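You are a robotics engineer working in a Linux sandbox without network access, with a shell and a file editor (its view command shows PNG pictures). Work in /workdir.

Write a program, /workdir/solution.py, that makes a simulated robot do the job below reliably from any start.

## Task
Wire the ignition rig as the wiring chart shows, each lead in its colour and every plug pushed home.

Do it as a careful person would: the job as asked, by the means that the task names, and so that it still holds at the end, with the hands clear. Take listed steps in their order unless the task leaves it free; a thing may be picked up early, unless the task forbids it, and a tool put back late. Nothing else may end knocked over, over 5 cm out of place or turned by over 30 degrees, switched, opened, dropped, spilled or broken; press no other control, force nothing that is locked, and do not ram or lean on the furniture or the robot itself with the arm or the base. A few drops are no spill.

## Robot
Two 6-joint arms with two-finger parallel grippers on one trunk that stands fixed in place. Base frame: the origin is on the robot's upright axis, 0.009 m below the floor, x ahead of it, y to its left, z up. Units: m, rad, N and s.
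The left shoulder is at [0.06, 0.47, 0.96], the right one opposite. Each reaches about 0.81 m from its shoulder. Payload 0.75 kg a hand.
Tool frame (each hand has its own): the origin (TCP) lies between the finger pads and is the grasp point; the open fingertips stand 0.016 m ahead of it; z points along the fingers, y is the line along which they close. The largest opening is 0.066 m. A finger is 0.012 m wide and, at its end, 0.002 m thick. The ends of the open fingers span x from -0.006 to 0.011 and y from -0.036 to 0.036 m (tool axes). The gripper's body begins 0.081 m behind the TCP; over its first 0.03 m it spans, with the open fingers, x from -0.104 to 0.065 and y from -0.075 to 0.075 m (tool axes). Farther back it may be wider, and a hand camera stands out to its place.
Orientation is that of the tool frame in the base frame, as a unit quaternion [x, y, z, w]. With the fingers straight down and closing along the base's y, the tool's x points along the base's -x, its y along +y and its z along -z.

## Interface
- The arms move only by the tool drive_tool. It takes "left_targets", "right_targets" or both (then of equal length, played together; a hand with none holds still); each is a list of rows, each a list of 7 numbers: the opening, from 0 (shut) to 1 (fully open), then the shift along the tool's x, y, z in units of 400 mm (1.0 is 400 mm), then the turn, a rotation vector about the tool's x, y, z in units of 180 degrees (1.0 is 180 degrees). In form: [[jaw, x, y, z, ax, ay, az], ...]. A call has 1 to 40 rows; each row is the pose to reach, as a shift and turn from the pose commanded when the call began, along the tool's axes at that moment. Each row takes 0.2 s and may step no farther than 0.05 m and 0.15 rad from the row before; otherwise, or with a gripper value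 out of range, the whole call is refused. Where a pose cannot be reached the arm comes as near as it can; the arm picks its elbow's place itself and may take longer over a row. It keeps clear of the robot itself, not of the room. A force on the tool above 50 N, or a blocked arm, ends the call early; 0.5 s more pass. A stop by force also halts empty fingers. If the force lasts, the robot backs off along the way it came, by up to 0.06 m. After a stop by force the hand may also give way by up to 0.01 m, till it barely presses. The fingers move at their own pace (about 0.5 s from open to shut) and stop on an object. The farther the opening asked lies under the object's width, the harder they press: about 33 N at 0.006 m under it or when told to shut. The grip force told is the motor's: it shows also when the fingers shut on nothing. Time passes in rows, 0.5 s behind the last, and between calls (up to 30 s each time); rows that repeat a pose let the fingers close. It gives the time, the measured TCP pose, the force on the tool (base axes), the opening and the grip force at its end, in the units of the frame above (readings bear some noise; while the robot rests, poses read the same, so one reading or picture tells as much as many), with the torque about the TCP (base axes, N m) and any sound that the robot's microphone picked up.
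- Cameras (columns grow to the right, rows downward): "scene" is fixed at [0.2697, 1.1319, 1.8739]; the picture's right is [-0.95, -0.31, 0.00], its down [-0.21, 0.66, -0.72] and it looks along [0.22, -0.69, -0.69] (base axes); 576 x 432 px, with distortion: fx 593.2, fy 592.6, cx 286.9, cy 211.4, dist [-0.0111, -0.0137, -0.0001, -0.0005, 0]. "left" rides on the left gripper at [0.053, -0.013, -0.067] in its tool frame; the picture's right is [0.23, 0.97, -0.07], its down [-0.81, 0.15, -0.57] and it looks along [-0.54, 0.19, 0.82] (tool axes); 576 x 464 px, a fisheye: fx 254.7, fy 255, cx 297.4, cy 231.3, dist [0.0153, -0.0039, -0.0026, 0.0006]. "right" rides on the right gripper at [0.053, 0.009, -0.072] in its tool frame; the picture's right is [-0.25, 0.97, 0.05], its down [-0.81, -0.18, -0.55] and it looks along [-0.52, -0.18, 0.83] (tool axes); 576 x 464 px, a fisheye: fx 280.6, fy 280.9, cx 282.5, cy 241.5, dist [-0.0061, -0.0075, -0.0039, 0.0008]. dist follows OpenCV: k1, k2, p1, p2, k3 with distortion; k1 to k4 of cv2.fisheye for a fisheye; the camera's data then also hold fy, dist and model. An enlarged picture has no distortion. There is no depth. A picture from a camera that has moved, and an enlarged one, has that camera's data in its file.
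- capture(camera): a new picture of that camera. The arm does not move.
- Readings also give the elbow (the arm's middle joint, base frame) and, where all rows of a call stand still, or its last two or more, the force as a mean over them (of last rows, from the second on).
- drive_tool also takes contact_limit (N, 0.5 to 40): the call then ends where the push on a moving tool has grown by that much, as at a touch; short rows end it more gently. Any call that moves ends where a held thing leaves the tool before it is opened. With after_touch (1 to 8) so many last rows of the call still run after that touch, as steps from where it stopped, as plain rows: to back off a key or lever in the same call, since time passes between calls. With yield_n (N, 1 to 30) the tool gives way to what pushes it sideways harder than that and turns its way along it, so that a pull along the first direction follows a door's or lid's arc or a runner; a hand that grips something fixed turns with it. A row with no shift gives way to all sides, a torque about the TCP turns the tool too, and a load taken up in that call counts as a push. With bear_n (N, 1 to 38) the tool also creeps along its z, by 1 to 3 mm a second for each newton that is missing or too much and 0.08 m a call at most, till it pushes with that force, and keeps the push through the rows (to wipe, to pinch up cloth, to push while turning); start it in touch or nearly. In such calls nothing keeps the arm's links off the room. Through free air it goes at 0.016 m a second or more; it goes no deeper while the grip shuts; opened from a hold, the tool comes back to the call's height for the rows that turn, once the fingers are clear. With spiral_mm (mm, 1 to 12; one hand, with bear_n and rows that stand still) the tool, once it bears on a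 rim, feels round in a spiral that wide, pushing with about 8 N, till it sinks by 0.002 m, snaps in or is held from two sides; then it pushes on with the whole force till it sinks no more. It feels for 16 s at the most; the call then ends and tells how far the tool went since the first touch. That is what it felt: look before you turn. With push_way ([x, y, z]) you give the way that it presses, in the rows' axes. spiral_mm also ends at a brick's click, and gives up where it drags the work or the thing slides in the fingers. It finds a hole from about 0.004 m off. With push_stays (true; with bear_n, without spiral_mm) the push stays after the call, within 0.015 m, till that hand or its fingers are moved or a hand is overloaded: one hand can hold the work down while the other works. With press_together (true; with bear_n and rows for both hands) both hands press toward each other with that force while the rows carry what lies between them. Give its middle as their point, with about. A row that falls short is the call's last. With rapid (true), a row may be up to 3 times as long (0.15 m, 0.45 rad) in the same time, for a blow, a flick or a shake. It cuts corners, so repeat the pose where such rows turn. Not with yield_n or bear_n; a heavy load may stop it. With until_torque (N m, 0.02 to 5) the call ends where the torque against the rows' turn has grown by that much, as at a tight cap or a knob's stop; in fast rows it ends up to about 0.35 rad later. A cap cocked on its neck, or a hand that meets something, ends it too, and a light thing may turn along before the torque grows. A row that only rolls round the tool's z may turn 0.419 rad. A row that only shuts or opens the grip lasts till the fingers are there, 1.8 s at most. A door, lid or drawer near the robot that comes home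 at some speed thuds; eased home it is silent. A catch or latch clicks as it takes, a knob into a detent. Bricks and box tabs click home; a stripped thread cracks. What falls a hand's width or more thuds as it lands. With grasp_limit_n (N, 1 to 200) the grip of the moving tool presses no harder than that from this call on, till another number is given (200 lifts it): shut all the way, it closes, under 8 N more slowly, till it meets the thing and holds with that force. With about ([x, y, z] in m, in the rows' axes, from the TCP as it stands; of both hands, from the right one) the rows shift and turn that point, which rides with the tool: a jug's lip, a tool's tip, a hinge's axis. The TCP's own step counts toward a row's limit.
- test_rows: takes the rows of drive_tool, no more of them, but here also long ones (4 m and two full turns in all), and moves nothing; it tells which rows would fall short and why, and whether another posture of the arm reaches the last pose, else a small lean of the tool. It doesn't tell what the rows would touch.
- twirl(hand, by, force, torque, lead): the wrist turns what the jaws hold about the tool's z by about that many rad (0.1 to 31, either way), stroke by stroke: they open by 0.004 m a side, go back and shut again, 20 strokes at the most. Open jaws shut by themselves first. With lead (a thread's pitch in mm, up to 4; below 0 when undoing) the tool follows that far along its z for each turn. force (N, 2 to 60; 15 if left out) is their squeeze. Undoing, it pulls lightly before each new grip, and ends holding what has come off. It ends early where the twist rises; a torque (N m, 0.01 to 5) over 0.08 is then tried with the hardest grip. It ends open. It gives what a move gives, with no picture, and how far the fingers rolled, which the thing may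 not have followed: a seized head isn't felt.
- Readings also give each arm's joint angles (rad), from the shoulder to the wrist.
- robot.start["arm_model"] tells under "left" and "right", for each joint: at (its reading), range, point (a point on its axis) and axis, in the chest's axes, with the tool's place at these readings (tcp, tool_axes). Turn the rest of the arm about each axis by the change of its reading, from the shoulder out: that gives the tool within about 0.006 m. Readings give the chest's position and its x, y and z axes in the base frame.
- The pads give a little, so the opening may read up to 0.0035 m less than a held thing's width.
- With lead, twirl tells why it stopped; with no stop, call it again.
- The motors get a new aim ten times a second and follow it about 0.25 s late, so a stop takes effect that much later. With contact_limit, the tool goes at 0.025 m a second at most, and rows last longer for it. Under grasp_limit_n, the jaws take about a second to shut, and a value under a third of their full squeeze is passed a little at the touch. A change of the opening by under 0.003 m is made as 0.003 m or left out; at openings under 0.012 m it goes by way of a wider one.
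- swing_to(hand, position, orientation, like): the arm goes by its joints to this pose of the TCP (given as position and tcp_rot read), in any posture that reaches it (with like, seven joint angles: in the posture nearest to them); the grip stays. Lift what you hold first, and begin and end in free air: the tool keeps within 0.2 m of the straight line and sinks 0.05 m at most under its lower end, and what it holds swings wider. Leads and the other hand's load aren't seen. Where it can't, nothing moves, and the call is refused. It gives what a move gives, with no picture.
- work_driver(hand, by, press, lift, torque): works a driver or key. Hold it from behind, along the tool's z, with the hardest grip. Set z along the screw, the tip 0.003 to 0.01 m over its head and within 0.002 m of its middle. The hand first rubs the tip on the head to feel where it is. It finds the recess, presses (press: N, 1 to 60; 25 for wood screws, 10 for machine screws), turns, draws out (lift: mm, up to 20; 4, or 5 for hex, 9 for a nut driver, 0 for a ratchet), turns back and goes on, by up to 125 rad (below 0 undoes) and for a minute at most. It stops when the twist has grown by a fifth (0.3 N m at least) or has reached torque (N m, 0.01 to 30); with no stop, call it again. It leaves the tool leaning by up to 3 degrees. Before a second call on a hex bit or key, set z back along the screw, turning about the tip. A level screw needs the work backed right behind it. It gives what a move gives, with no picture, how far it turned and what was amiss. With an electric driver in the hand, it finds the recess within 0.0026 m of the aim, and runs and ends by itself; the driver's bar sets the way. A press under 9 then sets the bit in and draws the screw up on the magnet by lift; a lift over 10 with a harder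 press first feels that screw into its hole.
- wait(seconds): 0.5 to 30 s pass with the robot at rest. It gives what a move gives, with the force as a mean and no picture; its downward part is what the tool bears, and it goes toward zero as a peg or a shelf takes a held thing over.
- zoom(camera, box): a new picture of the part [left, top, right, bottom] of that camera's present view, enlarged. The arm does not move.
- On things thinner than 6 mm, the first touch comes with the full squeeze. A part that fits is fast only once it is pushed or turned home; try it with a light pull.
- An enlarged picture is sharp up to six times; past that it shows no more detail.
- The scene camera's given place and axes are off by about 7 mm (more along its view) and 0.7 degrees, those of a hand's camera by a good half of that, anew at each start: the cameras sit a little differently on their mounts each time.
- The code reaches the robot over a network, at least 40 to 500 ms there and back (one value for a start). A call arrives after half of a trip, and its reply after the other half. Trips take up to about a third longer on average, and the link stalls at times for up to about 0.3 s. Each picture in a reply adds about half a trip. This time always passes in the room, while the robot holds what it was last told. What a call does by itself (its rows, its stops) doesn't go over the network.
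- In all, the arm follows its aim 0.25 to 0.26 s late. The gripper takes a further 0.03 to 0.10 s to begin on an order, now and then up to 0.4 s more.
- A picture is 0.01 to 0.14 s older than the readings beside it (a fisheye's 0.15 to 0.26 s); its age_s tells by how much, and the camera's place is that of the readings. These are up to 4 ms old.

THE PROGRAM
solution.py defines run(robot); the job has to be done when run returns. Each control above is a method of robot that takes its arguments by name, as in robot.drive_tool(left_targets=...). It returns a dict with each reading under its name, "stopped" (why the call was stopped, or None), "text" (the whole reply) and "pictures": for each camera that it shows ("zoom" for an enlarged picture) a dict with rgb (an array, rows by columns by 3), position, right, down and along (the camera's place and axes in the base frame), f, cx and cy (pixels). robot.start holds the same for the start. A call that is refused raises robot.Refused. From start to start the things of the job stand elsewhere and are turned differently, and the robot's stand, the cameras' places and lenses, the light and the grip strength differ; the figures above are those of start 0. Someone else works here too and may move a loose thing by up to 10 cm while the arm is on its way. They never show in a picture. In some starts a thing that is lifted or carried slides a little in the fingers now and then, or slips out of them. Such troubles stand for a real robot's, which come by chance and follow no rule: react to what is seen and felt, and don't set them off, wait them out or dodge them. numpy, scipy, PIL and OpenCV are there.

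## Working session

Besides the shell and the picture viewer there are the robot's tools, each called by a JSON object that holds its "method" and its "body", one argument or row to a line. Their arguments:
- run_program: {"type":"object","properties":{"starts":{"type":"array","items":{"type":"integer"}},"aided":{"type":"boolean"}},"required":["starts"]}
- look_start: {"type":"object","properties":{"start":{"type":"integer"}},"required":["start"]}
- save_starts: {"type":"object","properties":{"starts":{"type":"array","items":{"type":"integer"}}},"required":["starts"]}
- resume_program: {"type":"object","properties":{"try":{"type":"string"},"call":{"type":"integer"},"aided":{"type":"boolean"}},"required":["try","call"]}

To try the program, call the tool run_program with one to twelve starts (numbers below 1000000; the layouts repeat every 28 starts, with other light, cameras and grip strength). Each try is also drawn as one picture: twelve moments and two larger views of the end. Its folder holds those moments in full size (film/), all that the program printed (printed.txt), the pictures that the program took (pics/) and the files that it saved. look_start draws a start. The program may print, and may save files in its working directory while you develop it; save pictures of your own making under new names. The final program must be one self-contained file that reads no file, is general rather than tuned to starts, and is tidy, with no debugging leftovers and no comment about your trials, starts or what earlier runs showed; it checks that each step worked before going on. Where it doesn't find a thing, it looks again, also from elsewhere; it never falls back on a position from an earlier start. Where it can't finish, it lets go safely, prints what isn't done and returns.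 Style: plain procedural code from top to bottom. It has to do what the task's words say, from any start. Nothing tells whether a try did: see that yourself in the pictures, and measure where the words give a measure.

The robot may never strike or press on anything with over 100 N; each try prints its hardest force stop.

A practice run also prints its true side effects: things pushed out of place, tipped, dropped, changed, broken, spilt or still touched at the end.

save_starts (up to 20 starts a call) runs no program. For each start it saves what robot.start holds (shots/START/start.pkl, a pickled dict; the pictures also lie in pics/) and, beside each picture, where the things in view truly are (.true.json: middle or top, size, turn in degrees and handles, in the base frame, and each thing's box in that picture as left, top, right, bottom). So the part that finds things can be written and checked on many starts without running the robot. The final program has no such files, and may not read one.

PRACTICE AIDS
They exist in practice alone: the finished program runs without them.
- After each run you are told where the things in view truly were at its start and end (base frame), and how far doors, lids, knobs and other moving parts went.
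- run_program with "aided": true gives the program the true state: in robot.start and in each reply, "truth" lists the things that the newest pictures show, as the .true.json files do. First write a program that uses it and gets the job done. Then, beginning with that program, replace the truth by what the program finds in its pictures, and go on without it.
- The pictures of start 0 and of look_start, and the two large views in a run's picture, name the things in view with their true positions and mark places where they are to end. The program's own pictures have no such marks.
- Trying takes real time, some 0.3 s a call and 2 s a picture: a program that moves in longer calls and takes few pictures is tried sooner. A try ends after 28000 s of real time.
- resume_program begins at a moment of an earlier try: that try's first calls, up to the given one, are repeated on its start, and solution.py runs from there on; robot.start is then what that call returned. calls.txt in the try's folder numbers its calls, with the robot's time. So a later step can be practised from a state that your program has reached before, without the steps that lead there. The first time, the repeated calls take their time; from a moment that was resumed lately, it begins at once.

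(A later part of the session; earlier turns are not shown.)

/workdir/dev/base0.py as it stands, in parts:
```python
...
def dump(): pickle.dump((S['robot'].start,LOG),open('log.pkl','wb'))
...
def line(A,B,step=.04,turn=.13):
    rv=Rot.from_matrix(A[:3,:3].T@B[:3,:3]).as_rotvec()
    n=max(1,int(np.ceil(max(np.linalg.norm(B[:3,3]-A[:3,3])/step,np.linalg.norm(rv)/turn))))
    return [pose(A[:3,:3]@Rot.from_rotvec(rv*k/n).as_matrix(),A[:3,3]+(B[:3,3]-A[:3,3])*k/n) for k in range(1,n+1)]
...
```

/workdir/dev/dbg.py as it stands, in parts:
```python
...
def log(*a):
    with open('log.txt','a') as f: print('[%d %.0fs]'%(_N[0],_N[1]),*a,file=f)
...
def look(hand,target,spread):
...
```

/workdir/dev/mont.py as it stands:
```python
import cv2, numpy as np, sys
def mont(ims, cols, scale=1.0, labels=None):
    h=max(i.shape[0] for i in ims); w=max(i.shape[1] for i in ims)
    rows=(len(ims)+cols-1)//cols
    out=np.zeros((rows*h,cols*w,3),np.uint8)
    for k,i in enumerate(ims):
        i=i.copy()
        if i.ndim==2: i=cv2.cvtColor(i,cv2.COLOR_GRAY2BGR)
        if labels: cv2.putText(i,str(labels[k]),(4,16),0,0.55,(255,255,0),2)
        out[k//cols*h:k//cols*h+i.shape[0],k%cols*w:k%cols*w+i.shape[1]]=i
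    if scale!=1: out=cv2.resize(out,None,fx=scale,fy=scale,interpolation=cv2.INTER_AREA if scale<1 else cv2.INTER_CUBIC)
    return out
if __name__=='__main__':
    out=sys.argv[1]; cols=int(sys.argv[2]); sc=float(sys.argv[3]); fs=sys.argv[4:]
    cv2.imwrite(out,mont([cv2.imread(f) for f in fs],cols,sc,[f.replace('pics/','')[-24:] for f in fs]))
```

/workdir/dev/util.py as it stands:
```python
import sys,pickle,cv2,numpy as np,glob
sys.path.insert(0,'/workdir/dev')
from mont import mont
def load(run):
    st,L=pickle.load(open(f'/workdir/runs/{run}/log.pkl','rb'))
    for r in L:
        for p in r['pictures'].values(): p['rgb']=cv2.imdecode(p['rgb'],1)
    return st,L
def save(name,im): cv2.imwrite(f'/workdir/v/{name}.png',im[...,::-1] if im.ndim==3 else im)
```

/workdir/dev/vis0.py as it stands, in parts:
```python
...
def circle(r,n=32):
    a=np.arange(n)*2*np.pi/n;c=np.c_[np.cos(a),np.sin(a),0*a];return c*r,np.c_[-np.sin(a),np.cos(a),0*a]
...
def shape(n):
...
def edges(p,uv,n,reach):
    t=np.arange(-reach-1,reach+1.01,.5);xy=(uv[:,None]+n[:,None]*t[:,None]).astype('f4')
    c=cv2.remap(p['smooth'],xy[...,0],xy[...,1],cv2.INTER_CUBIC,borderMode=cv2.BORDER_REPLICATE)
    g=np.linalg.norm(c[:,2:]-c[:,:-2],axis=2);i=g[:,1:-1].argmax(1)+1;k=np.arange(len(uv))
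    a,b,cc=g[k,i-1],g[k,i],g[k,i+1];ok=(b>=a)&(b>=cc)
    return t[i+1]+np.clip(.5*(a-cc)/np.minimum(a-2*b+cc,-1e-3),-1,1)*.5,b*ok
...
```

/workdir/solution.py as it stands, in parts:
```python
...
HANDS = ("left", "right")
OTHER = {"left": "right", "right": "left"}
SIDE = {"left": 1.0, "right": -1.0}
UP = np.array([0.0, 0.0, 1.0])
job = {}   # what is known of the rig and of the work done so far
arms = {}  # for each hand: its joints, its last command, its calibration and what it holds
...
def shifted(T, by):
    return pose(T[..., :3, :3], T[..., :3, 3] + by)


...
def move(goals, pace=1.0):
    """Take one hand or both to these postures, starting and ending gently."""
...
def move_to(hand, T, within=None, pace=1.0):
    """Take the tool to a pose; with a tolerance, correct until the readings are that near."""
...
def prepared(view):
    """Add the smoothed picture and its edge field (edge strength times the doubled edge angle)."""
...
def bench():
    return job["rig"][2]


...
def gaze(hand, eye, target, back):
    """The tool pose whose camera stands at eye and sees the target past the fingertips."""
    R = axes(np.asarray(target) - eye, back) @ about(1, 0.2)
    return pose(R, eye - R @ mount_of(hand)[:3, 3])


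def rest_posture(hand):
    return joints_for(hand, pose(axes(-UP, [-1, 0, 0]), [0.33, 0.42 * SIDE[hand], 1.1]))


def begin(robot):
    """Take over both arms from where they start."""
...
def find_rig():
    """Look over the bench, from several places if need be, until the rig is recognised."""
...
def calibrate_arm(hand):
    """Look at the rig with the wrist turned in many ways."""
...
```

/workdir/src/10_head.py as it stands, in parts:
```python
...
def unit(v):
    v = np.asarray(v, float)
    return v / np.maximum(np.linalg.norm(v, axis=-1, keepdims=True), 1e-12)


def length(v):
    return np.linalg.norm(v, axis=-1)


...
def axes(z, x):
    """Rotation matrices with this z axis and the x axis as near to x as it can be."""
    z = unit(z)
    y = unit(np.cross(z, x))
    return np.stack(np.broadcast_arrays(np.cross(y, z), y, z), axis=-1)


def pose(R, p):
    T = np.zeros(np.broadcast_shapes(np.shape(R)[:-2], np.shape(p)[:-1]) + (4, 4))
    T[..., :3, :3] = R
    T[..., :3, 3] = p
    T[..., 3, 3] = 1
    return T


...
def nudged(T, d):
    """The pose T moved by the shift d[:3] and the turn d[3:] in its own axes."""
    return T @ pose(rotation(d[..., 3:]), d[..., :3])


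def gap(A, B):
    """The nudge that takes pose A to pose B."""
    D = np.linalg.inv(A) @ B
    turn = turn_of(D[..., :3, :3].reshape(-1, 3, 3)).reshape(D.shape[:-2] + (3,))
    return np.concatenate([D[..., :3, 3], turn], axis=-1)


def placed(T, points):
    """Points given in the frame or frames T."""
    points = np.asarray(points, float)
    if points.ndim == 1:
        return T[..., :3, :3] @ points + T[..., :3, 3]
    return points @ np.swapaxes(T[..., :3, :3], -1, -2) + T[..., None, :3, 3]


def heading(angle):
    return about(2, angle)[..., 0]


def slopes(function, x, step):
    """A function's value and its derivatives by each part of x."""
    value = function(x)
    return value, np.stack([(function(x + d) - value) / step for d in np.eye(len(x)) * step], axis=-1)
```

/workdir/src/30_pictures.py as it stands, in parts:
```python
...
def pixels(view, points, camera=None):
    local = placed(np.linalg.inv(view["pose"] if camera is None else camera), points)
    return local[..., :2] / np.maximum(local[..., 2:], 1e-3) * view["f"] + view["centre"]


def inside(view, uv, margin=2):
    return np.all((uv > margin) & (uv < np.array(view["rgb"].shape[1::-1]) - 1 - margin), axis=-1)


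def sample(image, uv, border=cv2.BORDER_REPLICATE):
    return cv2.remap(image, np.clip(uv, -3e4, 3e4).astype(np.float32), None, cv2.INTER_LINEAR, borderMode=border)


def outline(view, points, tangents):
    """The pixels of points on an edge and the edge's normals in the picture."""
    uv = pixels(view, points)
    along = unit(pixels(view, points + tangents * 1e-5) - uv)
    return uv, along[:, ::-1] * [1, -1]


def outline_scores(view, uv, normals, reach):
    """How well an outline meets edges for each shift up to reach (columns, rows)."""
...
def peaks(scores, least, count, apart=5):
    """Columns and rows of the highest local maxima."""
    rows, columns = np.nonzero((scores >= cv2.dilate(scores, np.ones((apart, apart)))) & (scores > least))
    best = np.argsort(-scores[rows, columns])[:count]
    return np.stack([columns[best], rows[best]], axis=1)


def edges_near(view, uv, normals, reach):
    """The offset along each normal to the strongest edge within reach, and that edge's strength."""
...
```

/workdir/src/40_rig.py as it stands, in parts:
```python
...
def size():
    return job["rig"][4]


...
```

View /workdir/start0/pics/000_scene.png

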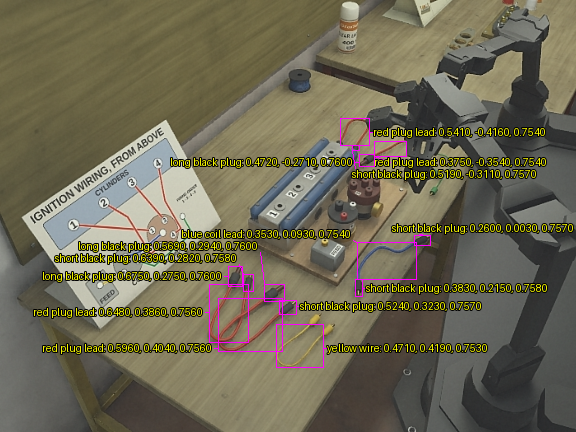

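```bash
cd /workdir && cat > dev/e5.py <<'EOF'
def run(robot):
    begin(robot);find_rig();log(job['rig'])
    for h in HANDS:
        calibrate_arm(h);log(job['rig'],len(job['sightings']),np.degrees(arms[h]['errors'][:8]),arms[h]['errors'][8:])
    T=robot.start['truth'];log(bench(),T)
    for h in HANDS[::-1]:
        s=SIDE[h]
        move({OTHER[h]:rest_posture(OTHER[h])})
        for eye,tg in(((.5,.36,1.1),(.58,.36)),((.35,.33,1.1),(.4,.33)),((.3,.1,1.1),(.33,.08))):
            eye=np.array(eye)*[1,s,1];tg=np.array([tg[0],tg[1]*s,bench()])
            try: move_to(h,gaze(h,eye,tg,[-1,0,0]));look(h,tg,.7)
            except Trouble as e: log(e)
        for nm in('short','long','yellow b','green b'):
            c=[t for t in T if t['name'].startswith(nm) and t['centre'][1]*s>.1 and t['centre'][0]<.58]
            if not c: continue
            p=np.array(c[0]['centre'])
            for d in([0,0,.14],[-.07,0,.12],[0,.07*s,.12]):
                q=gaze(h,p+d,p,[-1,.5*s,0])
                try:
                    if d[2]==.14: move_to(h,shifted(q,UP*.12))
                    move_to(h,q,within=.001);look(h,p,.28);log(nm,c[0])
                except Trouble as e: log(e)
            try: move_to(h,shifted(q,UP*.13))
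            except Trouble as e: log(e)
        move({h:rest_posture(h)})
EOF
cat > dev/build.sh <<'EOF'
#!/bin/bash
cd /workdir
if [ -z "$1" ]; then cat src/*.py > solution.py; else cat src/*.py "$@" > solution.py; fi
python3 -m py_compile solution.py
EOF
chmod +x dev/build.sh; dev/build.sh dev/e5.py dev/dbg.py
cat >> dev/util.py <<'EOF'
def recs(run,kind=None):
    out=[]
    with open(glob.glob(f'/workdir/runs/{run}*/log.pkl')[0] if '_' not in run else f'/workdir/runs/{run}/log.pkl','rb') as f:
        while True:
            try: r=pickle.load(f)
            except EOFError: break
            if kind is None or r['kind']==kind: out.append(r)
    return out
def source(extra=()):
    import types
    m=types.ModuleType('S');txt=''.join(open(f).read() for f in sorted(glob.glob('/workdir/src/*.py'))+list(extra))
    open('/tmp/S.py','w').write(txt);exec(compile(txt,'/tmp/S.py','exec'),m.__dict__);return m
def restore(S,r):
    import copy
    j,a=copy.deepcopy(r['state']);S.job.clear();S.job.update(j);S.arms.clear();S.arms.update(a)
    if 'view' in r:
        v=dict(r['view']);v['rgb']=cv2.imdecode(v['rgb'],1);return S.prepared(v)
np.set_printoptions(precision=4,suppress=True,linewidth=200)
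EOF
```

```text
(no output)
```

{"method": "run_program", "body": {
  "starts": [7,18],
  "aided": true
}}

```text
start 7: the program ran to its end; ended at 215 s after 107 calls; force stops 0; side effects: none; picture: runs/009_start7/film.png
truly, at the start (base frame, m): red plug lead middle [0.65, 0.286, 0.743]; short black plug middle [0.613, 0.187, 0.747], turned 77.0 degrees; long black plug middle [0.663, 0.174, 0.749], turned 56.0 degrees; red plug lead middle [0.643, 0.276, 0.75]; short black plug middle [0.537, 0.249, 0.747], turned -142.0 degrees; long black plug middle [0.565, 0.195, 0.749], turned -147.0 degrees; red plug lead middle [0.353, -0.392, 0.745]; short black plug middle [0.388, -0.285, 0.747], turned 157.0 degrees; long black plug middle [0.468, -0.353, 0.749], turned 106.0 degrees; red plug lead middle [0.6, -0.444, 0.744]; long black plug middle [0.535, -0.344, 0.749], turned 75.0 degrees; blue coil lead middle [0.322, -0.1, 0.744]; short black plug middle [0.346, 0.029, 0.747], turned -4.0 degrees; short black plug middle [0.28, -0.219, 0.747], turned -158.0 degrees; yellow wire middle [0.491, 0.339, 0.742]; yellow bullet plug middle [0.453, 0.251, 0.746], turned 115.0 degrees
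truly, at the end (base frame, m): red plug lead middle [0.65, 0.286, 0.743]; short black plug middle [0.613, 0.187, 0.747], turned 77.0 degrees; long black plug middle [0.663, 0.174, 0.749], turned 56.0 degrees; red plug lead middle [0.643, 0.276, 0.75]; short black plug middle [0.537, 0.249, 0.747], turned -142.0 degrees; long black plug middle [0.565, 0.195, 0.749], turned -147.0 degrees; red plug lead middle [0.353, -0.392, 0.745]; short black plug middle [0.388, -0.285, 0.747], turned 157.0 degrees; long black plug middle [0.468, -0.353, 0.749], turned 106.0 degrees; red plug lead middle [0.6, -0.444, 0.744]; short black plug middle [0.494, -0.419, 0.747], turned -174.0 degrees; long black plug middle [0.535, -0.344, 0.749], turned 75.0 degrees; blue coil lead middle [0.322, -0.1, 0.744]; short black plug middle [0.346, 0.029, 0.747], turned -4.0 degrees; short black plug middle [0.28, -0.219, 0.747], turned -158.0 degrees; yellow wire middle [0.491, 0.339, 0.742]

start 18: the program ran to its end; ended at 191 s after 106 calls; force stops 0; side effects: none; picture: runs/009_start18/film.png
truly, at the start (base frame, m): red plug lead middle [0.541, 0.46, 0.749]; short black plug middle [0.516, 0.36, 0.753], turned 158.0 degrees; long black plug middle [0.555, 0.342, 0.756], turned 50.0 degrees; red plug lead middle [0.36, 0.4, 0.749]; short black plug middle [0.421, 0.31, 0.753], turned 80.0 degrees; long black plug middle [0.462, 0.345, 0.756], turned 171.0 degrees; red plug lead middle [0.457, -0.375, 0.749]; short black plug middle [0.454, -0.262, 0.753], turned 107.0 degrees; long black plug middle [0.518, -0.278, 0.756], turned 146.0 degrees; red plug lead middle [0.652, -0.311, 0.749]; short black plug middle [0.58, -0.23, 0.753], turned 90.0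 degrees; long black plug middle [0.623, -0.199, 0.756], turned 168.0 degrees; blue coil lead middle [0.324, 0.037, 0.749]; short black plug middle [0.249, 0.154, 0.753], turned 50.0 degrees; short black plug middle [0.344, -0.105, 0.753], turned 169.0 degrees; yellow wire middle [0.229, 0.378, 0.748]
truly, at the end (base frame, m): red plug lead middle [0.541, 0.46, 0.749]; short black plug middle [0.516, 0.36, 0.753], turned 158.0 degrees; long black plug middle [0.555, 0.342, 0.756], turned 50.0 degrees; red plug lead middle [0.36, 0.4, 0.749]; short black plug middle [0.421, 0.31, 0.753], turned 80.0 degrees; long black plug middle [0.462, 0.345, 0.756], turned 171.0 degrees; red plug lead middle [0.457, -0.375, 0.749]; short black plug middle [0.454, -0.262, 0.753], turned 107.0 degrees; long black plug middle [0.518, -0.278, 0.756], turned 146.0 degrees; red plug lead middle [0.652, -0.311, 0.749]; short black plug middle [0.58, -0.23, 0.753], turned 90.0 degrees; long black plug middle [0.623, -0.199, 0.756], turned 168.0 degrees; blue coil lead middle [0.324, 0.037, 0.749]; short black plug middle [0.249, 0.154, 0.753], turned 50.0 degrees; short black plug middle [0.344, -0.105, 0.753], turned 169.0 degrees; yellow wire middle [0.229, 0.378, 0.748]
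```

```bash
cd /workdir && cut -c1-400 runs/009_start7/log.txt | head -30; python3 - <<'EOF'
import sys;sys.path.insert(0,'dev')
from util import *
for run in('009_start7','009_start18'):
    R=[r for r in recs(run,'view') if not r['who']]
    ims=[cv2.imdecode(r['view']['rgb'],1) for r in R]
    save('a'+run[-2:],mont(ims,5,.62,[r['n'] for r in R]))
EOF
```

```text
[8 16s] [ 0.5733 -0.096   0.7318 -0.213   0.952 ]
[26 69s] [ 0.5733 -0.1036  0.7403 -0.2422  0.9198] 9 [-0.0032 -0.1343 -0.1324  1.5683 -2.0259 -3.6366 -0.1347  0.012 ] [ 0.0017 -0.0004 -0.0046 -0.0009 -0.0071 -0.0039]
[43 116s] [ 0.5735 -0.1033  0.7404 -0.2422  0.921 ] 17 [-0.9463 -0.0297 -0.0514  0.8761  0.7208  0.5034 -0.0146 -0.1643] [ 0.0018 -0.0033  0.0027  0.0001 -0.0025 -0.002 ]
[43 116s] 0.7403643775131886 [{'name': 'red plug lead', 'centre': [0.65, 0.286, 0.743], 'corners': [[0.666, 0.2, 0.749], [0.676, 0.349, 0.742], [0.638, 0.355, 0.742], [0.615, 0.208, 0.746]], 'top_z': 0.749}, {'name': 'short black plug', 'centre': [0.613, 0.187, 0.747], 'size': [0.015, 0.015, 0.045], 'yaw': 77.0, 'tilt': 91, 'foot_top_z': [0.739, 0.755]}, {'name': 'long black plug', 'centre': [0.66
[56 134s] short {'name': 'short black plug', 'centre': [0.388, -0.285, 0.747], 'size': [0.015, 0.015, 0.045], 'yaw': 157.0, 'tilt': 89, 'foot_top_z': [0.739, 0.755]}
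[58 138s] short {'name': 'short black plug', 'centre': [0.388, -0.285, 0.747], 'size': [0.015, 0.015, 0.045], 'yaw': 157.0, 'tilt': 89, 'foot_top_z': [0.739, 0.755]}
[63 144s] short {'name': 'short black plug', 'centre': [0.388, -0.285, 0.747], 'size': [0.015, 0.015, 0.045], 'yaw': 157.0, 'tilt': 89, 'foot_top_z': [0.739, 0.755]}
[69 153s] long {'name': 'long black plug', 'centre': [0.468, -0.353, 0.749], 'size': [0.02, 0.02, 0.056], 'yaw': 106.0, 'tilt': 90, 'foot_top_z': [0.739, 0.759]}
[72 157s] long {'name': 'long black plug', 'centre': [0.468, -0.353, 0.749], 'size': [0.02, 0.02, 0.056], 'yaw': 106.0, 'tilt': 90, 'foot_top_z': [0.739, 0.759]}
[74 161s] long {'name': 'long black plug', 'centre': [0.468, -0.353, 0.749], 'size': [0.02, 0.02, 0.056], 'yaw': 106.0, 'tilt': 90, 'foot_top_z': [0.739, 0.759]}
[83 176s] a pose is out of the left arm's reach
[86 182s] short {'name': 'short black plug', 'centre': [0.537, 0.249, 0.747], 'size': [0.015, 0.015, 0.045], 'yaw': -142.0, 'tilt': 86, 'foot_top_z': [0.738, 0.756]}
[88 186s] short {'name': 'short black plug', 'centre': [0.537, 0.249, 0.747], 'size': [0.015, 0.015, 0.045], 'yaw': -142.0, 'tilt': 86, 'foot_top_z': [0.738, 0.756]}
[89 188s] a pose is out of the left arm's reach
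[94 194s] long {'name': 'long black plug', 'centre': [0.565, 0.195, 0.749], 'size': [0.02, 0.02, 0.056], 'yaw': -147.0, 'tilt': 84, 'foot_top_z': [0.736, 0.762]}
[94 194s] a pose is out of the left arm's reach
[94 194s] a pose is out of the left arm's reach
[99 201s] yellow b {'name': 'yellow bullet plug', 'centre': [0.453, 0.251, 0.746], 'size': [0.014, 0.014, 0.038], 'yaw': 115.0, 'tilt': 90, 'foot_top_z': [0.739, 0.753]}
[102 204s] yellow b {'name': 'yellow bullet plug', 'centre': [0.453, 0.251, 0.746], 'size': [0.014, 0.014, 0.038], 'yaw': 115.0, 'tilt': 90, 'foot_top_z': [0.739, 0.753]}
[105 209s] yellow b {'name': 'yellow bullet plug', 'centre': [0.453, 0.251, 0.746], 'size': [0.014, 0.014, 0.038], 'yaw': 115.0, 'tilt': 90, 'foot_top_z': [0.739, 0.753]}
[107 215s] END real 169 cpu 5
```

View /workdir/v/at7.png

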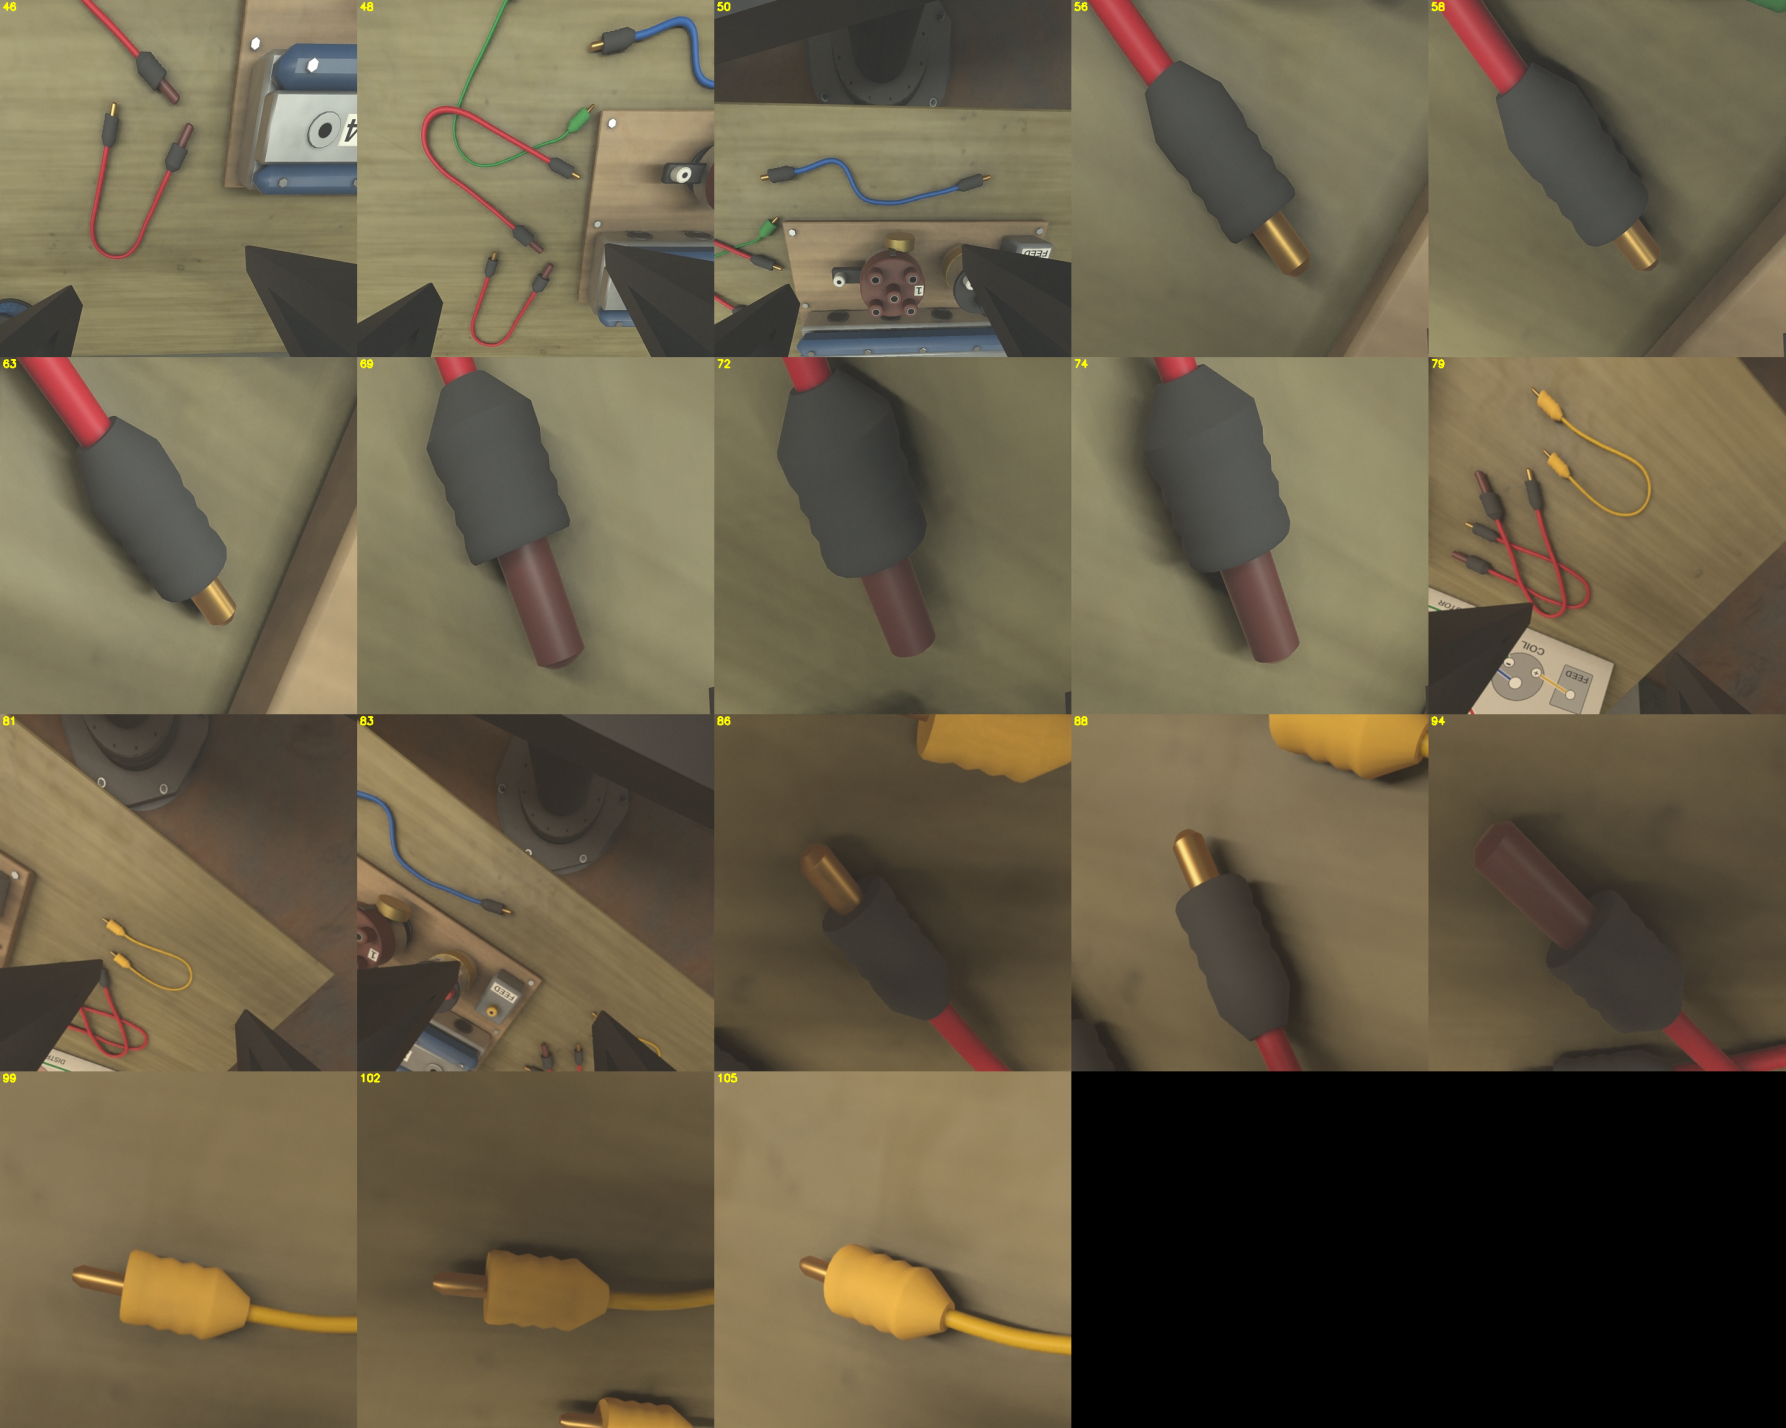

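```bash
cd /workdir && cat > dev/t.py <<'EOF'
import sys;sys.path.insert(0,'dev')
from util import *
S=source()
R={r['n']:r for r in recs('009_start7','view')}
out=[]
for n,r0,a,b in((56,.00835,(1298-1071,272),(1163-1071,74)),(69,.011,(562-357,664-357),(459-357,378-357)),(102,.0075,(433-357,1283-1071),(609-357,1298-1071))):
    v=restore(S,R[n]);s=S.size()
    def hit(uv):
        d=v['pose'][:3,:3]@np.r_[(np.array(uv)/.62-v['centre'])/v['f'],1];o=v['pose'][:3,3]
        return o+d*(.739+r0*s-o[2])/d[2]
    A,B=hit(a),hit(b);e=S.unit(B-A);w=S.unit(np.cross(e,v['pose'][:3,3]-A))
    print(n,S.length(B-A)/s,(A+B)/2,(v['pose'][:3,3]-A)@e/s)
    u,t=np.meshgrid(np.arange(-4,66,.05),np.arange(-12,12,.05))
    im=S.sample(v['rgb'],S.pixels(v,A+(u[...,None]*e+t[...,None]*w)*s/1000))
    im=np.clip(im*1.5,0,255).astype(np.uint8)
    for k in range(-4,66):
        x=int((k+4)*20);cv2.line(im,(x,234),(x,246 if k%5 else 256),(255,255,255),1)
        if k%5==0: cv2.putText(im,str(k),(x-8,272),0,.5,(255,255,255),1)
        if k%5==0:
            for j in range(-12,12): cv2.circle(im,(x,(j+12)*20),2 if j%5==0 else 1,(0,255,255),-1)
    out.append(im)
save('a',np.vstack(out))
EOF
python3 dev/t.py
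```

```text
56 0.04992567569533937 [ 0.3883 -0.2886  0.7467] 0.02256233841511095
69 0.06192296889788761 [ 0.4679 -0.3579  0.7491] 0.027909409120602052
102 0.042513595393471104 [0.4603 0.2466 0.7459] 0.0007608426262396279
```

View /workdir/v/a.png

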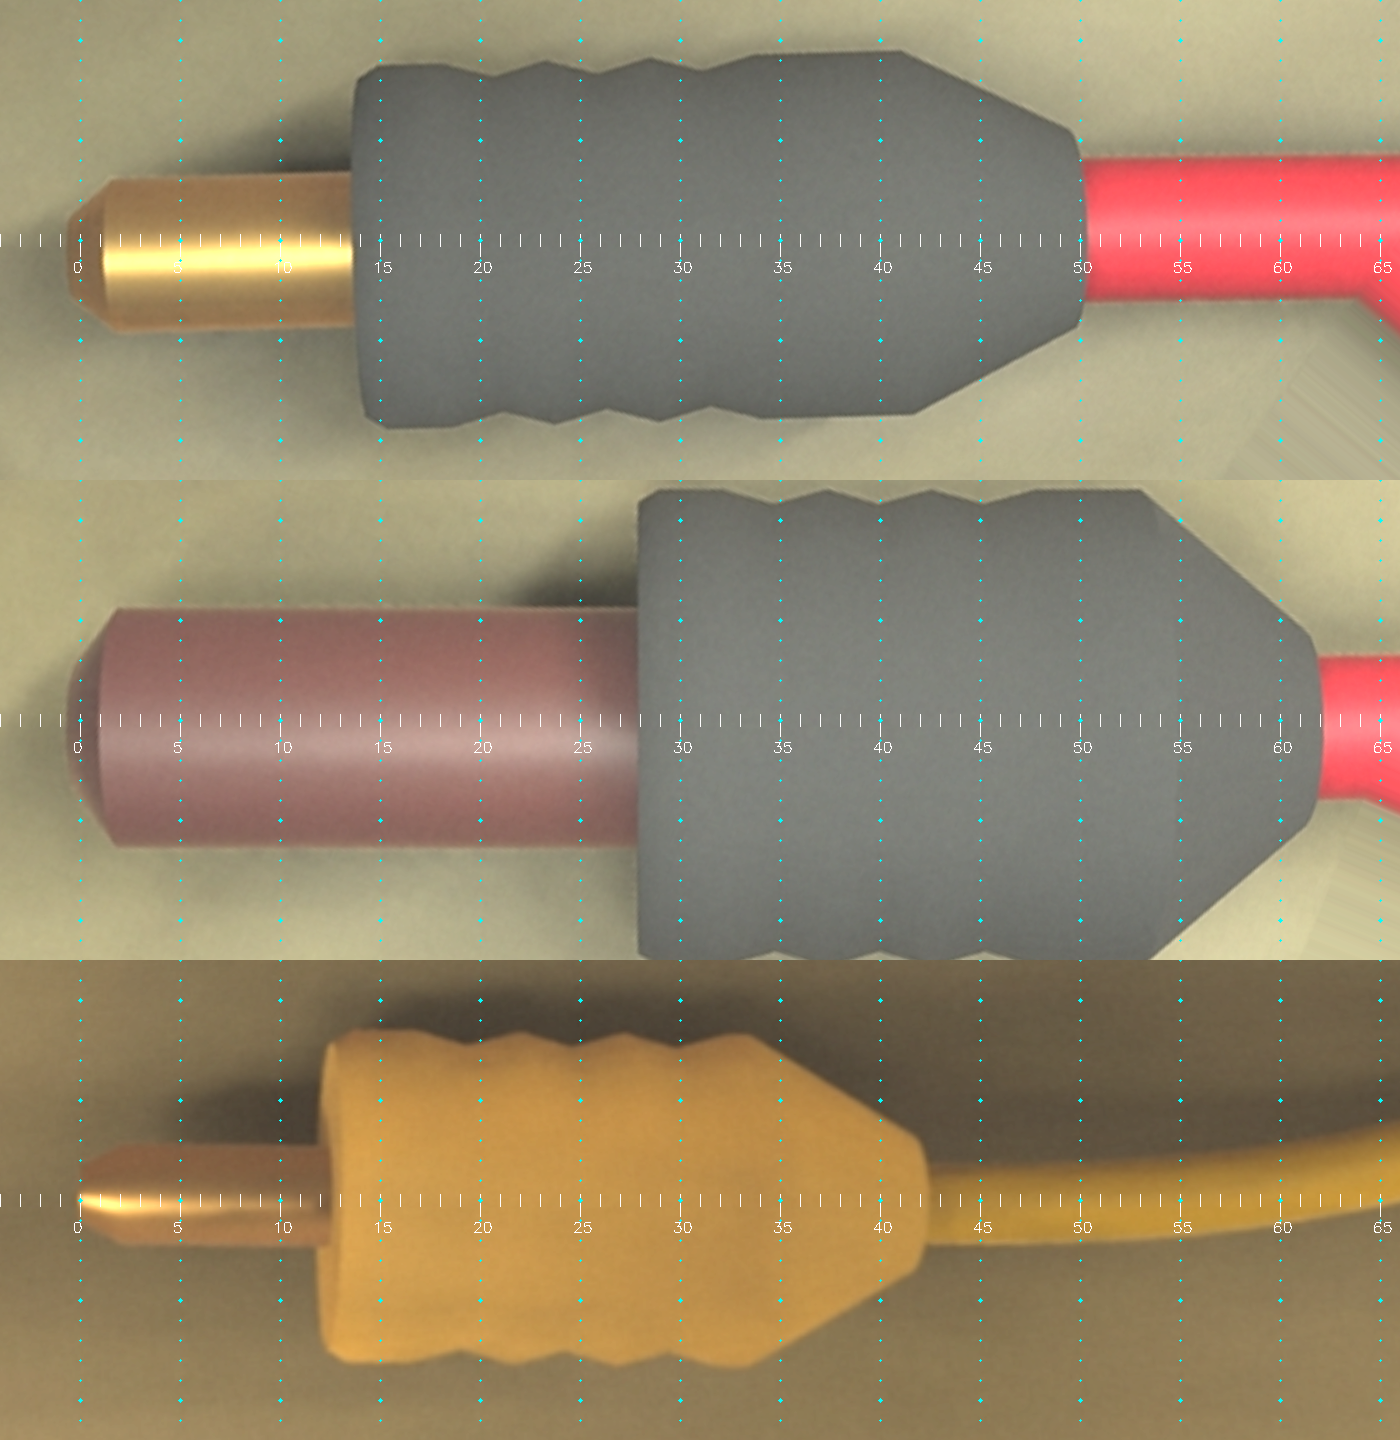

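```bash
cd /workdir && cat > src/50_plugs.py <<'EOF'
# ---------------------------------------------------------------- seeing plugs
# A plug's frame has its origin at the tip of the pin and its z axis pointing out of the pin.

PLUGS = {kind: dict(zip(("pin", "pin radius", "length", "radius", "lead radius"), np.array(measures) / 1000))
         for kind, measures in {"long": (27.7, 5.85, 60.5, 11.5, 3.5), "short": (14.25, 3.75, 49.3, 8.95, 3.5),
                                "bullet": (12.2, 2.55, 41.1, 8.15, 2.0)}.items()}
TINTS = {"black": (0, 0.05), "red": (1.15, -0.03), "blue": (-0.45, -0.45), "yellow": (0.3, 0.9),
         "green": (-0.65, 0.6), "wood": (0.13, 0.37)}  # the logarithms of red / green and of green / blue


def measure(kind, name):
    return PLUGS[kind][name] * size()


def profile(kind):
    """The corners of a plug's outline: how far each lies behind the tip, and its radius."""
    pin, pin_radius, end, radius, lead = PLUGS[kind].values()
    grooves = [(pin + 0.0042 + 0.00255 * k, radius - 0.00062 * (k % 2)) for k in range(7)]
    return size() * np.array([(0, 0), (1e-6, pin_radius / 2), (0.00205, pin_radius), (pin, pin_radius),
                              (pin + 1e-6, radius - 0.0007), (pin + 0.001, radius), *grooves, (end - 0.0081, radius),
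                              (end, lead + 0.0012), (end + 1e-6, lead), (end + 0.004, lead)])


def silhouette(kind, eye, step):
    """Points and tangents of a plug's outline as seen from eye, all in the plug's frame."""
    back, radius = profile(kind).T
    away, toward = np.hypot(eye[0], eye[1]), np.arctan2(eye[1], eye[0])
    flare = np.diff(radius) / np.diff(back)
    limb = (radius[:-1] - flare * (back[:-1] + eye[2])) / away  # a face is seen where cos(angle) > limb
    at = np.arange(step / 2, back[-1], step)
    face = np.searchsorted(back, at) - 1
    at, face = (np.tile(v[np.abs(limb[face]) < 1], 2) for v in (at, face))
    out = heading(toward + np.arccos(limb[face]) * np.repeat([1, -1], len(at) // 2))
    points = [out * np.interp(at, back, radius)[:, None] - UP * at[:, None]]
    tangents = [out * flare[face, None] - UP]
    for k in range(1, len(back) - 1):
        angle = np.linspace(-np.pi, np.pi, int(2 * np.pi * radius[k] / step) + 4, endpoint=False)
        seen_before, seen_after = np.cos(angle) > limb[k - 1], np.cos(angle) > limb[k]
        rim = (seen_before != seen_after) & (flare[k] < flare[k - 1])
        if max(abs(flare[k - 1]), abs(flare[k])) < 100:
            rim &= np.abs(np.cos(angle)) < 0.6
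        out = heading(toward + angle[rim | (seen_before & seen_after & (flare[k] - flare[k - 1] > 100))])
        points.append(out * radius[k] - UP * back[k])
        tangents.append(np.cross(UP, out))
    points, tangents = np.vstack(points), np.vstack(tangents)
    ray = points[:, None] + unit(eye - points)[:, None] * np.arange(0.001, 0.03, 0.001)[:, None]
    room = length(ray[..., :2]) - np.interp(-ray[..., 2], back, radius, left=0)
    seen = room.min(axis=1) > -0.00005
    return points[seen], tangents[seen]


def plug_outline(view, kind, T, step):
    points, tangents = silhouette(kind, placed(np.linalg.inv(T), view["pose"][:3, 3]), step)
    uv, normals = outline(view, placed(T, points), tangents @ T[:3, :3].T)
    keep = inside(view, uv)
    if "hidden" in view:
        keep &= ~view["hidden"](placed(T, points))
    return points[keep], uv[keep], normals[keep]


def fit_plug(views, kind, T, spread, reach=0.002, expected=None):
    """Lay a plug's outline on the edges in some views; gives its pose and the share of the outline that fits."""
    expected = T if expected is None else expected
    prior = np.linalg.inv(spread)
    for narrowing in (1, 1, 0.7, 0.5, 0.35, 0.25, 0.15, 0.1, 0, 0):
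        A, b, fits = prior.copy(), prior @ gap(T, expected), []
        for view in views:
            per_metre = view["f"] / length(T[:3, 3] - view["pose"][:3, 3])
            points, uv, normals = plug_outline(view, kind, T, max(2 / per_metre, 0.0006))
            if len(uv) < 15:
                return T, 0.0
            span = max(reach * narrowing * per_metre, 2)
            offset, strength = edges_near(view, uv, normals, span)
            _, J = slopes(lambda d: np.sum(pixels(view, placed(nudged(T, d), points)) * normals, axis=1),
                          np.zeros(6), 1e-6)
            weight = np.minimum(strength / 8, 1) / (1 + (offset / (0.35 * span)) ** 2) ** 2 / (0.5 * span) ** 2
            A, b = A + (J.T * weight) @ J, b + (J.T * weight) @ offset
            fits.append(np.mean((np.abs(offset) < 0.5 + 0.0001 * per_metre) * np.clip(strength / 4 - 0.25, 0, 1)))
        T = nudged(T, np.linalg.solve(A, b))
    return T, min(fits)


def spread_of(T, shift, turn):
    """The covariance of a pose, in its own axes, from spreads along and about the base's axes."""
    R = np.kron(np.eye(2), T[:3, :3])
    return R.T @ np.diag(np.concatenate([np.broadcast_to(shift, 3), np.broadcast_to(turn, 3)]) ** 2) @ R


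def tint_at(view, T, behind):
    """The name of the colour on a plug's axis, at some distances behind its tip."""
    rgb = sample(view["smooth"], pixels(view, placed(T, -UP * np.reshape(behind, (-1, 1))))[None])[0]
    tint = np.median(-np.diff(np.log(rgb + 3), axis=1), axis=0)
    return min(TINTS, key=lambda name: length(tint - TINTS[name]))


def colour_of(view, kind, T):
    """The colour of a plug's lead, or None if the colours are not those of such a plug."""
    end = measure(kind, "length")
    body = tint_at(view, T, np.linspace(measure(kind, "pin") + 0.005, end - 0.008, 7))
    if kind == "bullet":
        return body if body in ("yellow", "green") else None
    lead = tint_at(view, T, end + np.linspace(0.004, 0.011, 5))
    return lead if body == "black" and lead in (("red", "blue") if kind == "short" else ("red",)) else None


def turned_view(view, R, f):
    """The same picture as a camera with the axes R and the focal length f would have taken it."""
    rays = np.array([[*((np.array(corner) * view["rgb"].shape[1::-1] - view["centre"]) / view["f"]), 1]
                     for corner in ((0, 0), (0, 1), (1, 0), (1, 1))]) @ view["pose"][:3, :3].T @ R
    corners = np.clip(rays[:, :2] / np.maximum(rays[:, 2:], 0.01), -1.3, 1.3) * f
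    columns, rows = np.ptp(corners, axis=0).astype(int)
    grid = np.dstack([*np.meshgrid(np.arange(columns), np.arange(rows)), np.full((rows, columns), f)])
    uv = pixels(view, (grid + [*corners.min(axis=0), 0]) @ R.T + view["pose"][:3, 3])
    rgb = sample(cv2.GaussianBlur(view["rgb"], (0, 0), 0.45 * view["f"] / f), uv)
    turned = prepared(dict(rgb=rgb, f=f, centre=-corners.min(axis=0), pose=pose(R, view["pose"][:3, 3])))
    turned["field"] *= inside(view, uv)[..., None]
    return turned


def likely_plugs(flat, kind, guesses, count):
    """Slide each guessed pose across a view; gives the poses whose outlines meet the most edges."""
    found = []
    for T in guesses:
        points, tangents = silhouette(kind, placed(np.linalg.inv(T), flat["pose"][:3, 3]), 0.002)
        uv, normals = outline(flat, placed(T, points), tangents @ T[:3, :3].T)
        reach = np.array(flat["rgb"].shape[1::-1]) // 2
        middle = np.rint(uv.mean(axis=0))
        scores = outline_scores(flat, uv - middle + reach, normals, reach)
        depth = placed(np.linalg.inv(flat["pose"]), placed(T, points.mean(axis=0)))[2]
        for peak in peaks(scores, 0.15, 12, 9):
            found.append((scores[peak[1], peak[0]], peak,
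                          shifted(T, flat["pose"][:3, :2] @ (peak - middle) * depth / flat["f"])))
    chosen = []
    for _, peak, T in sorted(found, key=lambda item: -item[0]):
        if len(chosen) < count and sum(length(peak - other) < 10 for other, _ in chosen) < 3 and colour_of(flat, kind, T):
            chosen.append((peak, T))
    return [T for _, T in chosen]


def grip_point(plug):
    return placed(plug["pose"], -UP * (measure(plug["kind"], "pin") + measure(plug["kind"], "length") - 0.004) / 2)


def distinct(plugs):
    """The best of each group of sightings of one plug."""
    kept = []
    for plug in sorted(plugs, key=lambda plug: -plug["fit"]):
        if all(length(grip_point(plug) - grip_point(other)) > 0.016 for other in kept):
            kept.append(plug)
    return kept


def plugs_on_bench(view, kinds):
    """The plugs that lie on the bench in a view from above."""
    eye = view["pose"][:3, 3]
    flat = turned_view(view, axes(-UP, view["pose"][:3, 0]), (eye[2] - bench()) / 0.0015)
    plugs = []
    for kind in kinds:
        below = np.array([eye[0], eye[1], bench() + measure(kind, "radius") - 0.001])
        guesses = [pose(axes(way, UP), below + way * 0.025) for way in heading(np.radians(np.arange(0, 360, 9)))]
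        for T in likely_plugs(flat, kind, guesses, 14):
            T, fit = fit_plug([view], kind, T, spread_of(T, (0.01, 0.01, 0.005), (0.08, 0.08, 0.2)), 0.003)
            if fit > 0.6 and colour_of(view, kind, T):
                plugs.append(dict(kind=kind, colour=colour_of(view, kind, T), pose=T, fit=fit))
    return distinct(plugs)


EOF
cat >> dev/util.py <<'EOF'
def draw(S,v,plugs,gain=1.2):
    im=np.clip(v['rgb']*gain,0,255).astype(np.uint8)
    for p in plugs:
        _,uv,_=S.plug_outline(v,p['kind'],p['pose'],.0012)
        for u in uv: cv2.circle(im,tuple(np.rint(u*8).astype(int)),6,(0,255,255),-1,cv2.LINE_AA,3)
        if len(uv): cv2.putText(im,'%s %s %.2f'%(p.get('colour',''),p['kind'][0],p['fit']),tuple((uv.mean(0)+[10,-10]).astype(int)),0,.5,(255,255,255),1,cv2.LINE_AA)
    return im
EOF
cat > dev/t.py <<'EOF'
import sys,time;sys.path.insert(0,'dev')
from util import *
S=source()
ims=[];F=[]
for run in('009_start7','009_start18'):
  for r in recs(run,'view'):
    if r['who']: continue
    v=restore(S,r);t=time.time()
    P=S.plugs_on_bench(v,S.PLUGS);print(r['n'],r['spread'],'%.1fs'%(time.time()-t))
    for p in P:
        c=S.placed(p['pose'],-S.UP*S.measure(p['kind'],'length')/2)
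        tr=min([t for t in r['truth'] if 'size' in t],key=lambda t:S.length(c-t['centre']),default=None)
        print('   ',p['kind'],p['colour'],'%.2f'%p['fit'],c,p['pose'][:3,2].round(2),((c-tr['centre'])*1000).round(1) if tr and S.length(c-tr['centre'])<.03 else '')
    if r['spread']>.5: ims.append(draw(S,v,P))
    F.append((run,r['n'],P))
save('a',mont(ims,4,.8));pickle.dump(F,open('/tmp/F.pkl','wb'))
EOF
python3 dev/t.py
```

```text
46 0.7 2.6s
    long red 0.94 [ 0.5358 -0.3494  0.7518] [-0.76  0.65  0.03] [ 0.8 -5.4  2.8]
    long red 0.89 [ 0.4682 -0.3573  0.7519] [0.83 0.56 0.03] [ 0.2 -4.3  2.9]
    short red 0.78 [ 0.4936 -0.4232  0.7483] [-0.83  0.56  0.01] [-0.4 -4.2  1.3]
48 0.7 2.4s
    long red 0.92 [ 0.4671 -0.3568  0.7542] [ 0.83  0.56 -0.02] [-0.9 -3.8  5.2]
    long red 0.84 [ 0.5353 -0.349   0.7524] [-0.76  0.65  0.01] [ 0.3 -5.   3.4]
    short red 0.81 [ 0.3887 -0.2884  0.7481] [ 0.63  0.78 -0.01] [ 0.7 -3.4  1.1]
    short red 0.75 [ 0.4938 -0.423   0.7484] [-0.83  0.56 -0.  ] [-0.2 -4.   1.4]
50 0.7 2.3s
    short blue 0.90 [ 0.2821 -0.2213  0.7486] [-0.06 -1.   -0.01] [ 2.1 -2.3  1.6]
    short blue 0.82 [0.35   0.0256 0.749 ] [-0.05  1.   -0.01] [ 4.  -3.4  2. ]
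    bullet green 0.64 [ 0.3391 -0.2621  0.7455] [-0.48  0.88 -0.01] 
56 0.28 0.4s
    short red 0.93 [ 0.3884 -0.2882  0.7485] [0.63 0.78 0.  ] [ 0.4 -3.2  1.5]
58 0.28 0.3s
    short red 0.91 [ 0.3883 -0.2885  0.7486] [ 0.63  0.77 -0.03] [ 0.3 -3.5  1.6]
63 0.28 0.3s
    short red 0.85 [ 0.3884 -0.2884  0.7485] [ 0.63  0.78 -0.02] [ 0.4 -3.4  1.5]
69 0.28 0.4s
    long red 0.79 [ 0.468  -0.3573  0.7512] [ 0.82  0.57 -0.01] [ 0.  -4.3  2.2]
72 0.28 0.3s
    long red 0.85 [ 0.4672 -0.3572  0.7521] [ 0.83  0.56 -0.02] [-0.8 -4.2  3.1]
74 0.28 0.3s
    long red 0.72 [ 0.4679 -0.3577  0.7514] [ 0.82  0.57 -0.01] [-0.1 -4.7  2.4]
79 0.7 3.3s
    long red 0.79 [0.5705 0.1895 0.7511] [-0.84 -0.54 -0.09] [ 5.5 -5.5  2.1]
    short red 0.69 [0.6171 0.1829 0.7506] [-0.09 -1.   -0.02] [ 4.1 -4.1  3.6]
    long red 0.62 [0.6676 0.169  0.7524] [-0.11 -0.99 -0.01] [ 4.6 -5.   3.4]
    bullet yellow 0.61 [0.5062 0.2658 0.7411] [-0.41 -0.91 -0.  ] 
81 0.7 2.6s
    bullet yellow 0.77 [0.5077 0.2662 0.7442] [-0.41 -0.91  0.  ] 
    bullet yellow 0.66 [0.4598 0.2454 0.744 ] [-0.34 -0.94 -0.  ] [ 6.8 -5.6 -2. ]
83 0.7 2.6s
    long red 0.74 [0.5688 0.188  0.7541] [-0.84 -0.54 -0.07] [ 3.8 -7.   5.1]
    short red 0.70 [0.5455 0.2447 0.7479] [-0.89 -0.45  0.02] [ 8.5 -4.3  0.9]
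86 0.28 0.3s
    bullet yellow 0.99 [0.5067 0.2672 0.7476] [-0.38 -0.92 -0.  ] 
    short red 0.73 [0.5431 0.2444 0.7494] [-0.9  -0.44 -0.06] [ 6.1 -4.6  2.4]
88 0.28 0.4s
    short red 0.91 [0.5436 0.244  0.7492] [-0.9  -0.44 -0.06] [ 6.6 -5.   2.2]
    bullet yellow 0.69 [0.5068 0.2666 0.7472] [-0.38 -0.92 -0.04] 
94 0.28 0.3s
99 0.28 0.3s
    bullet yellow 0.97 [0.4596 0.2461 0.7471] [-0.32 -0.95 -0.  ] [ 6.6 -4.9  1.1]
102 0.28 0.4s
    bullet yellow 0.99 [0.4592 0.2463 0.7473] [-0.31 -0.95 -0.  ] [ 6.2 -4.7  1.3]
    bullet yellow 0.90 [0.5066 0.2671 0.7473] [-0.38 -0.93 -0.  ] 
105 0.28 0.3s
    bullet yellow 0.89 [0.4591 0.2457 0.7475] [-0.32 -0.95  0.01] [ 6.1 -5.3  1.5]
43 0.7 2.9s
    long red 0.90 [ 0.5105 -0.2773  0.7604] [ 0.27  0.96 -0.02] [-7.5  0.7  4.4]
    short red 0.88 [ 0.4474 -0.2606  0.7555] [0.22 0.97 0.  ] [-6.6  1.4  2.5]
    long red 0.80 [ 0.6145 -0.2     0.7605] [-0.44  0.9  -0.02] [-8.5 -1.   4.5]
    short red 0.72 [ 0.5726 -0.2302  0.7568] [-0.45  0.89 -0.01] [-7.4 -0.2  3.8]
45 0.7 2.7s
    bullet green 0.75 [ 0.2896 -0.2042  0.7531] [0.57 0.82 0.02] 
    bullet green 0.75 [ 0.3676 -0.2722  0.756 ] [0.5  0.86 0.  ] 
47 0.7 2.5s
    short blue 0.84 [ 0.3383 -0.1021  0.7547] [ 0.03 -1.   -0.01] [-5.7  2.9  1.7]
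    bullet green 0.68 [ 0.2912 -0.2029  0.7543] [0.57 0.82 0.  ] 
    short red 0.64 [ 0.5727 -0.2263  0.7565] [-0.46  0.89 -0.  ] [-7.3  3.7  3.5]Traceback (most recent call last):
  File "/workdir/dev/t.py", line 9, in <module>
    P=S.plugs_on_bench(v,S.PLUGS);print(r['n'],r['spread'],'%.1fs'%(time.time()-t))
  File "/tmp/S.py", line 766, in plugs_on_bench
    for T in likely_plugs(flat, kind, guesses, 14):
             ~~~~~~~~~~~~^^^^^^^^^^^^^^^^^^^^^^^^^
  File "/tmp/S.py", line 733, in likely_plugs
    scores = outline_scores(flat, uv - middle + reach, normals, reach)
  File "/tmp/S.py", line 377, in outline_scores
    scores += part[..., 0] * (a * a - b * b) + part[..., 1] * (2 * a * b)
ValueError: operands could not be broadcast together with shapes (49,57) (0,57) (49,57) 
```

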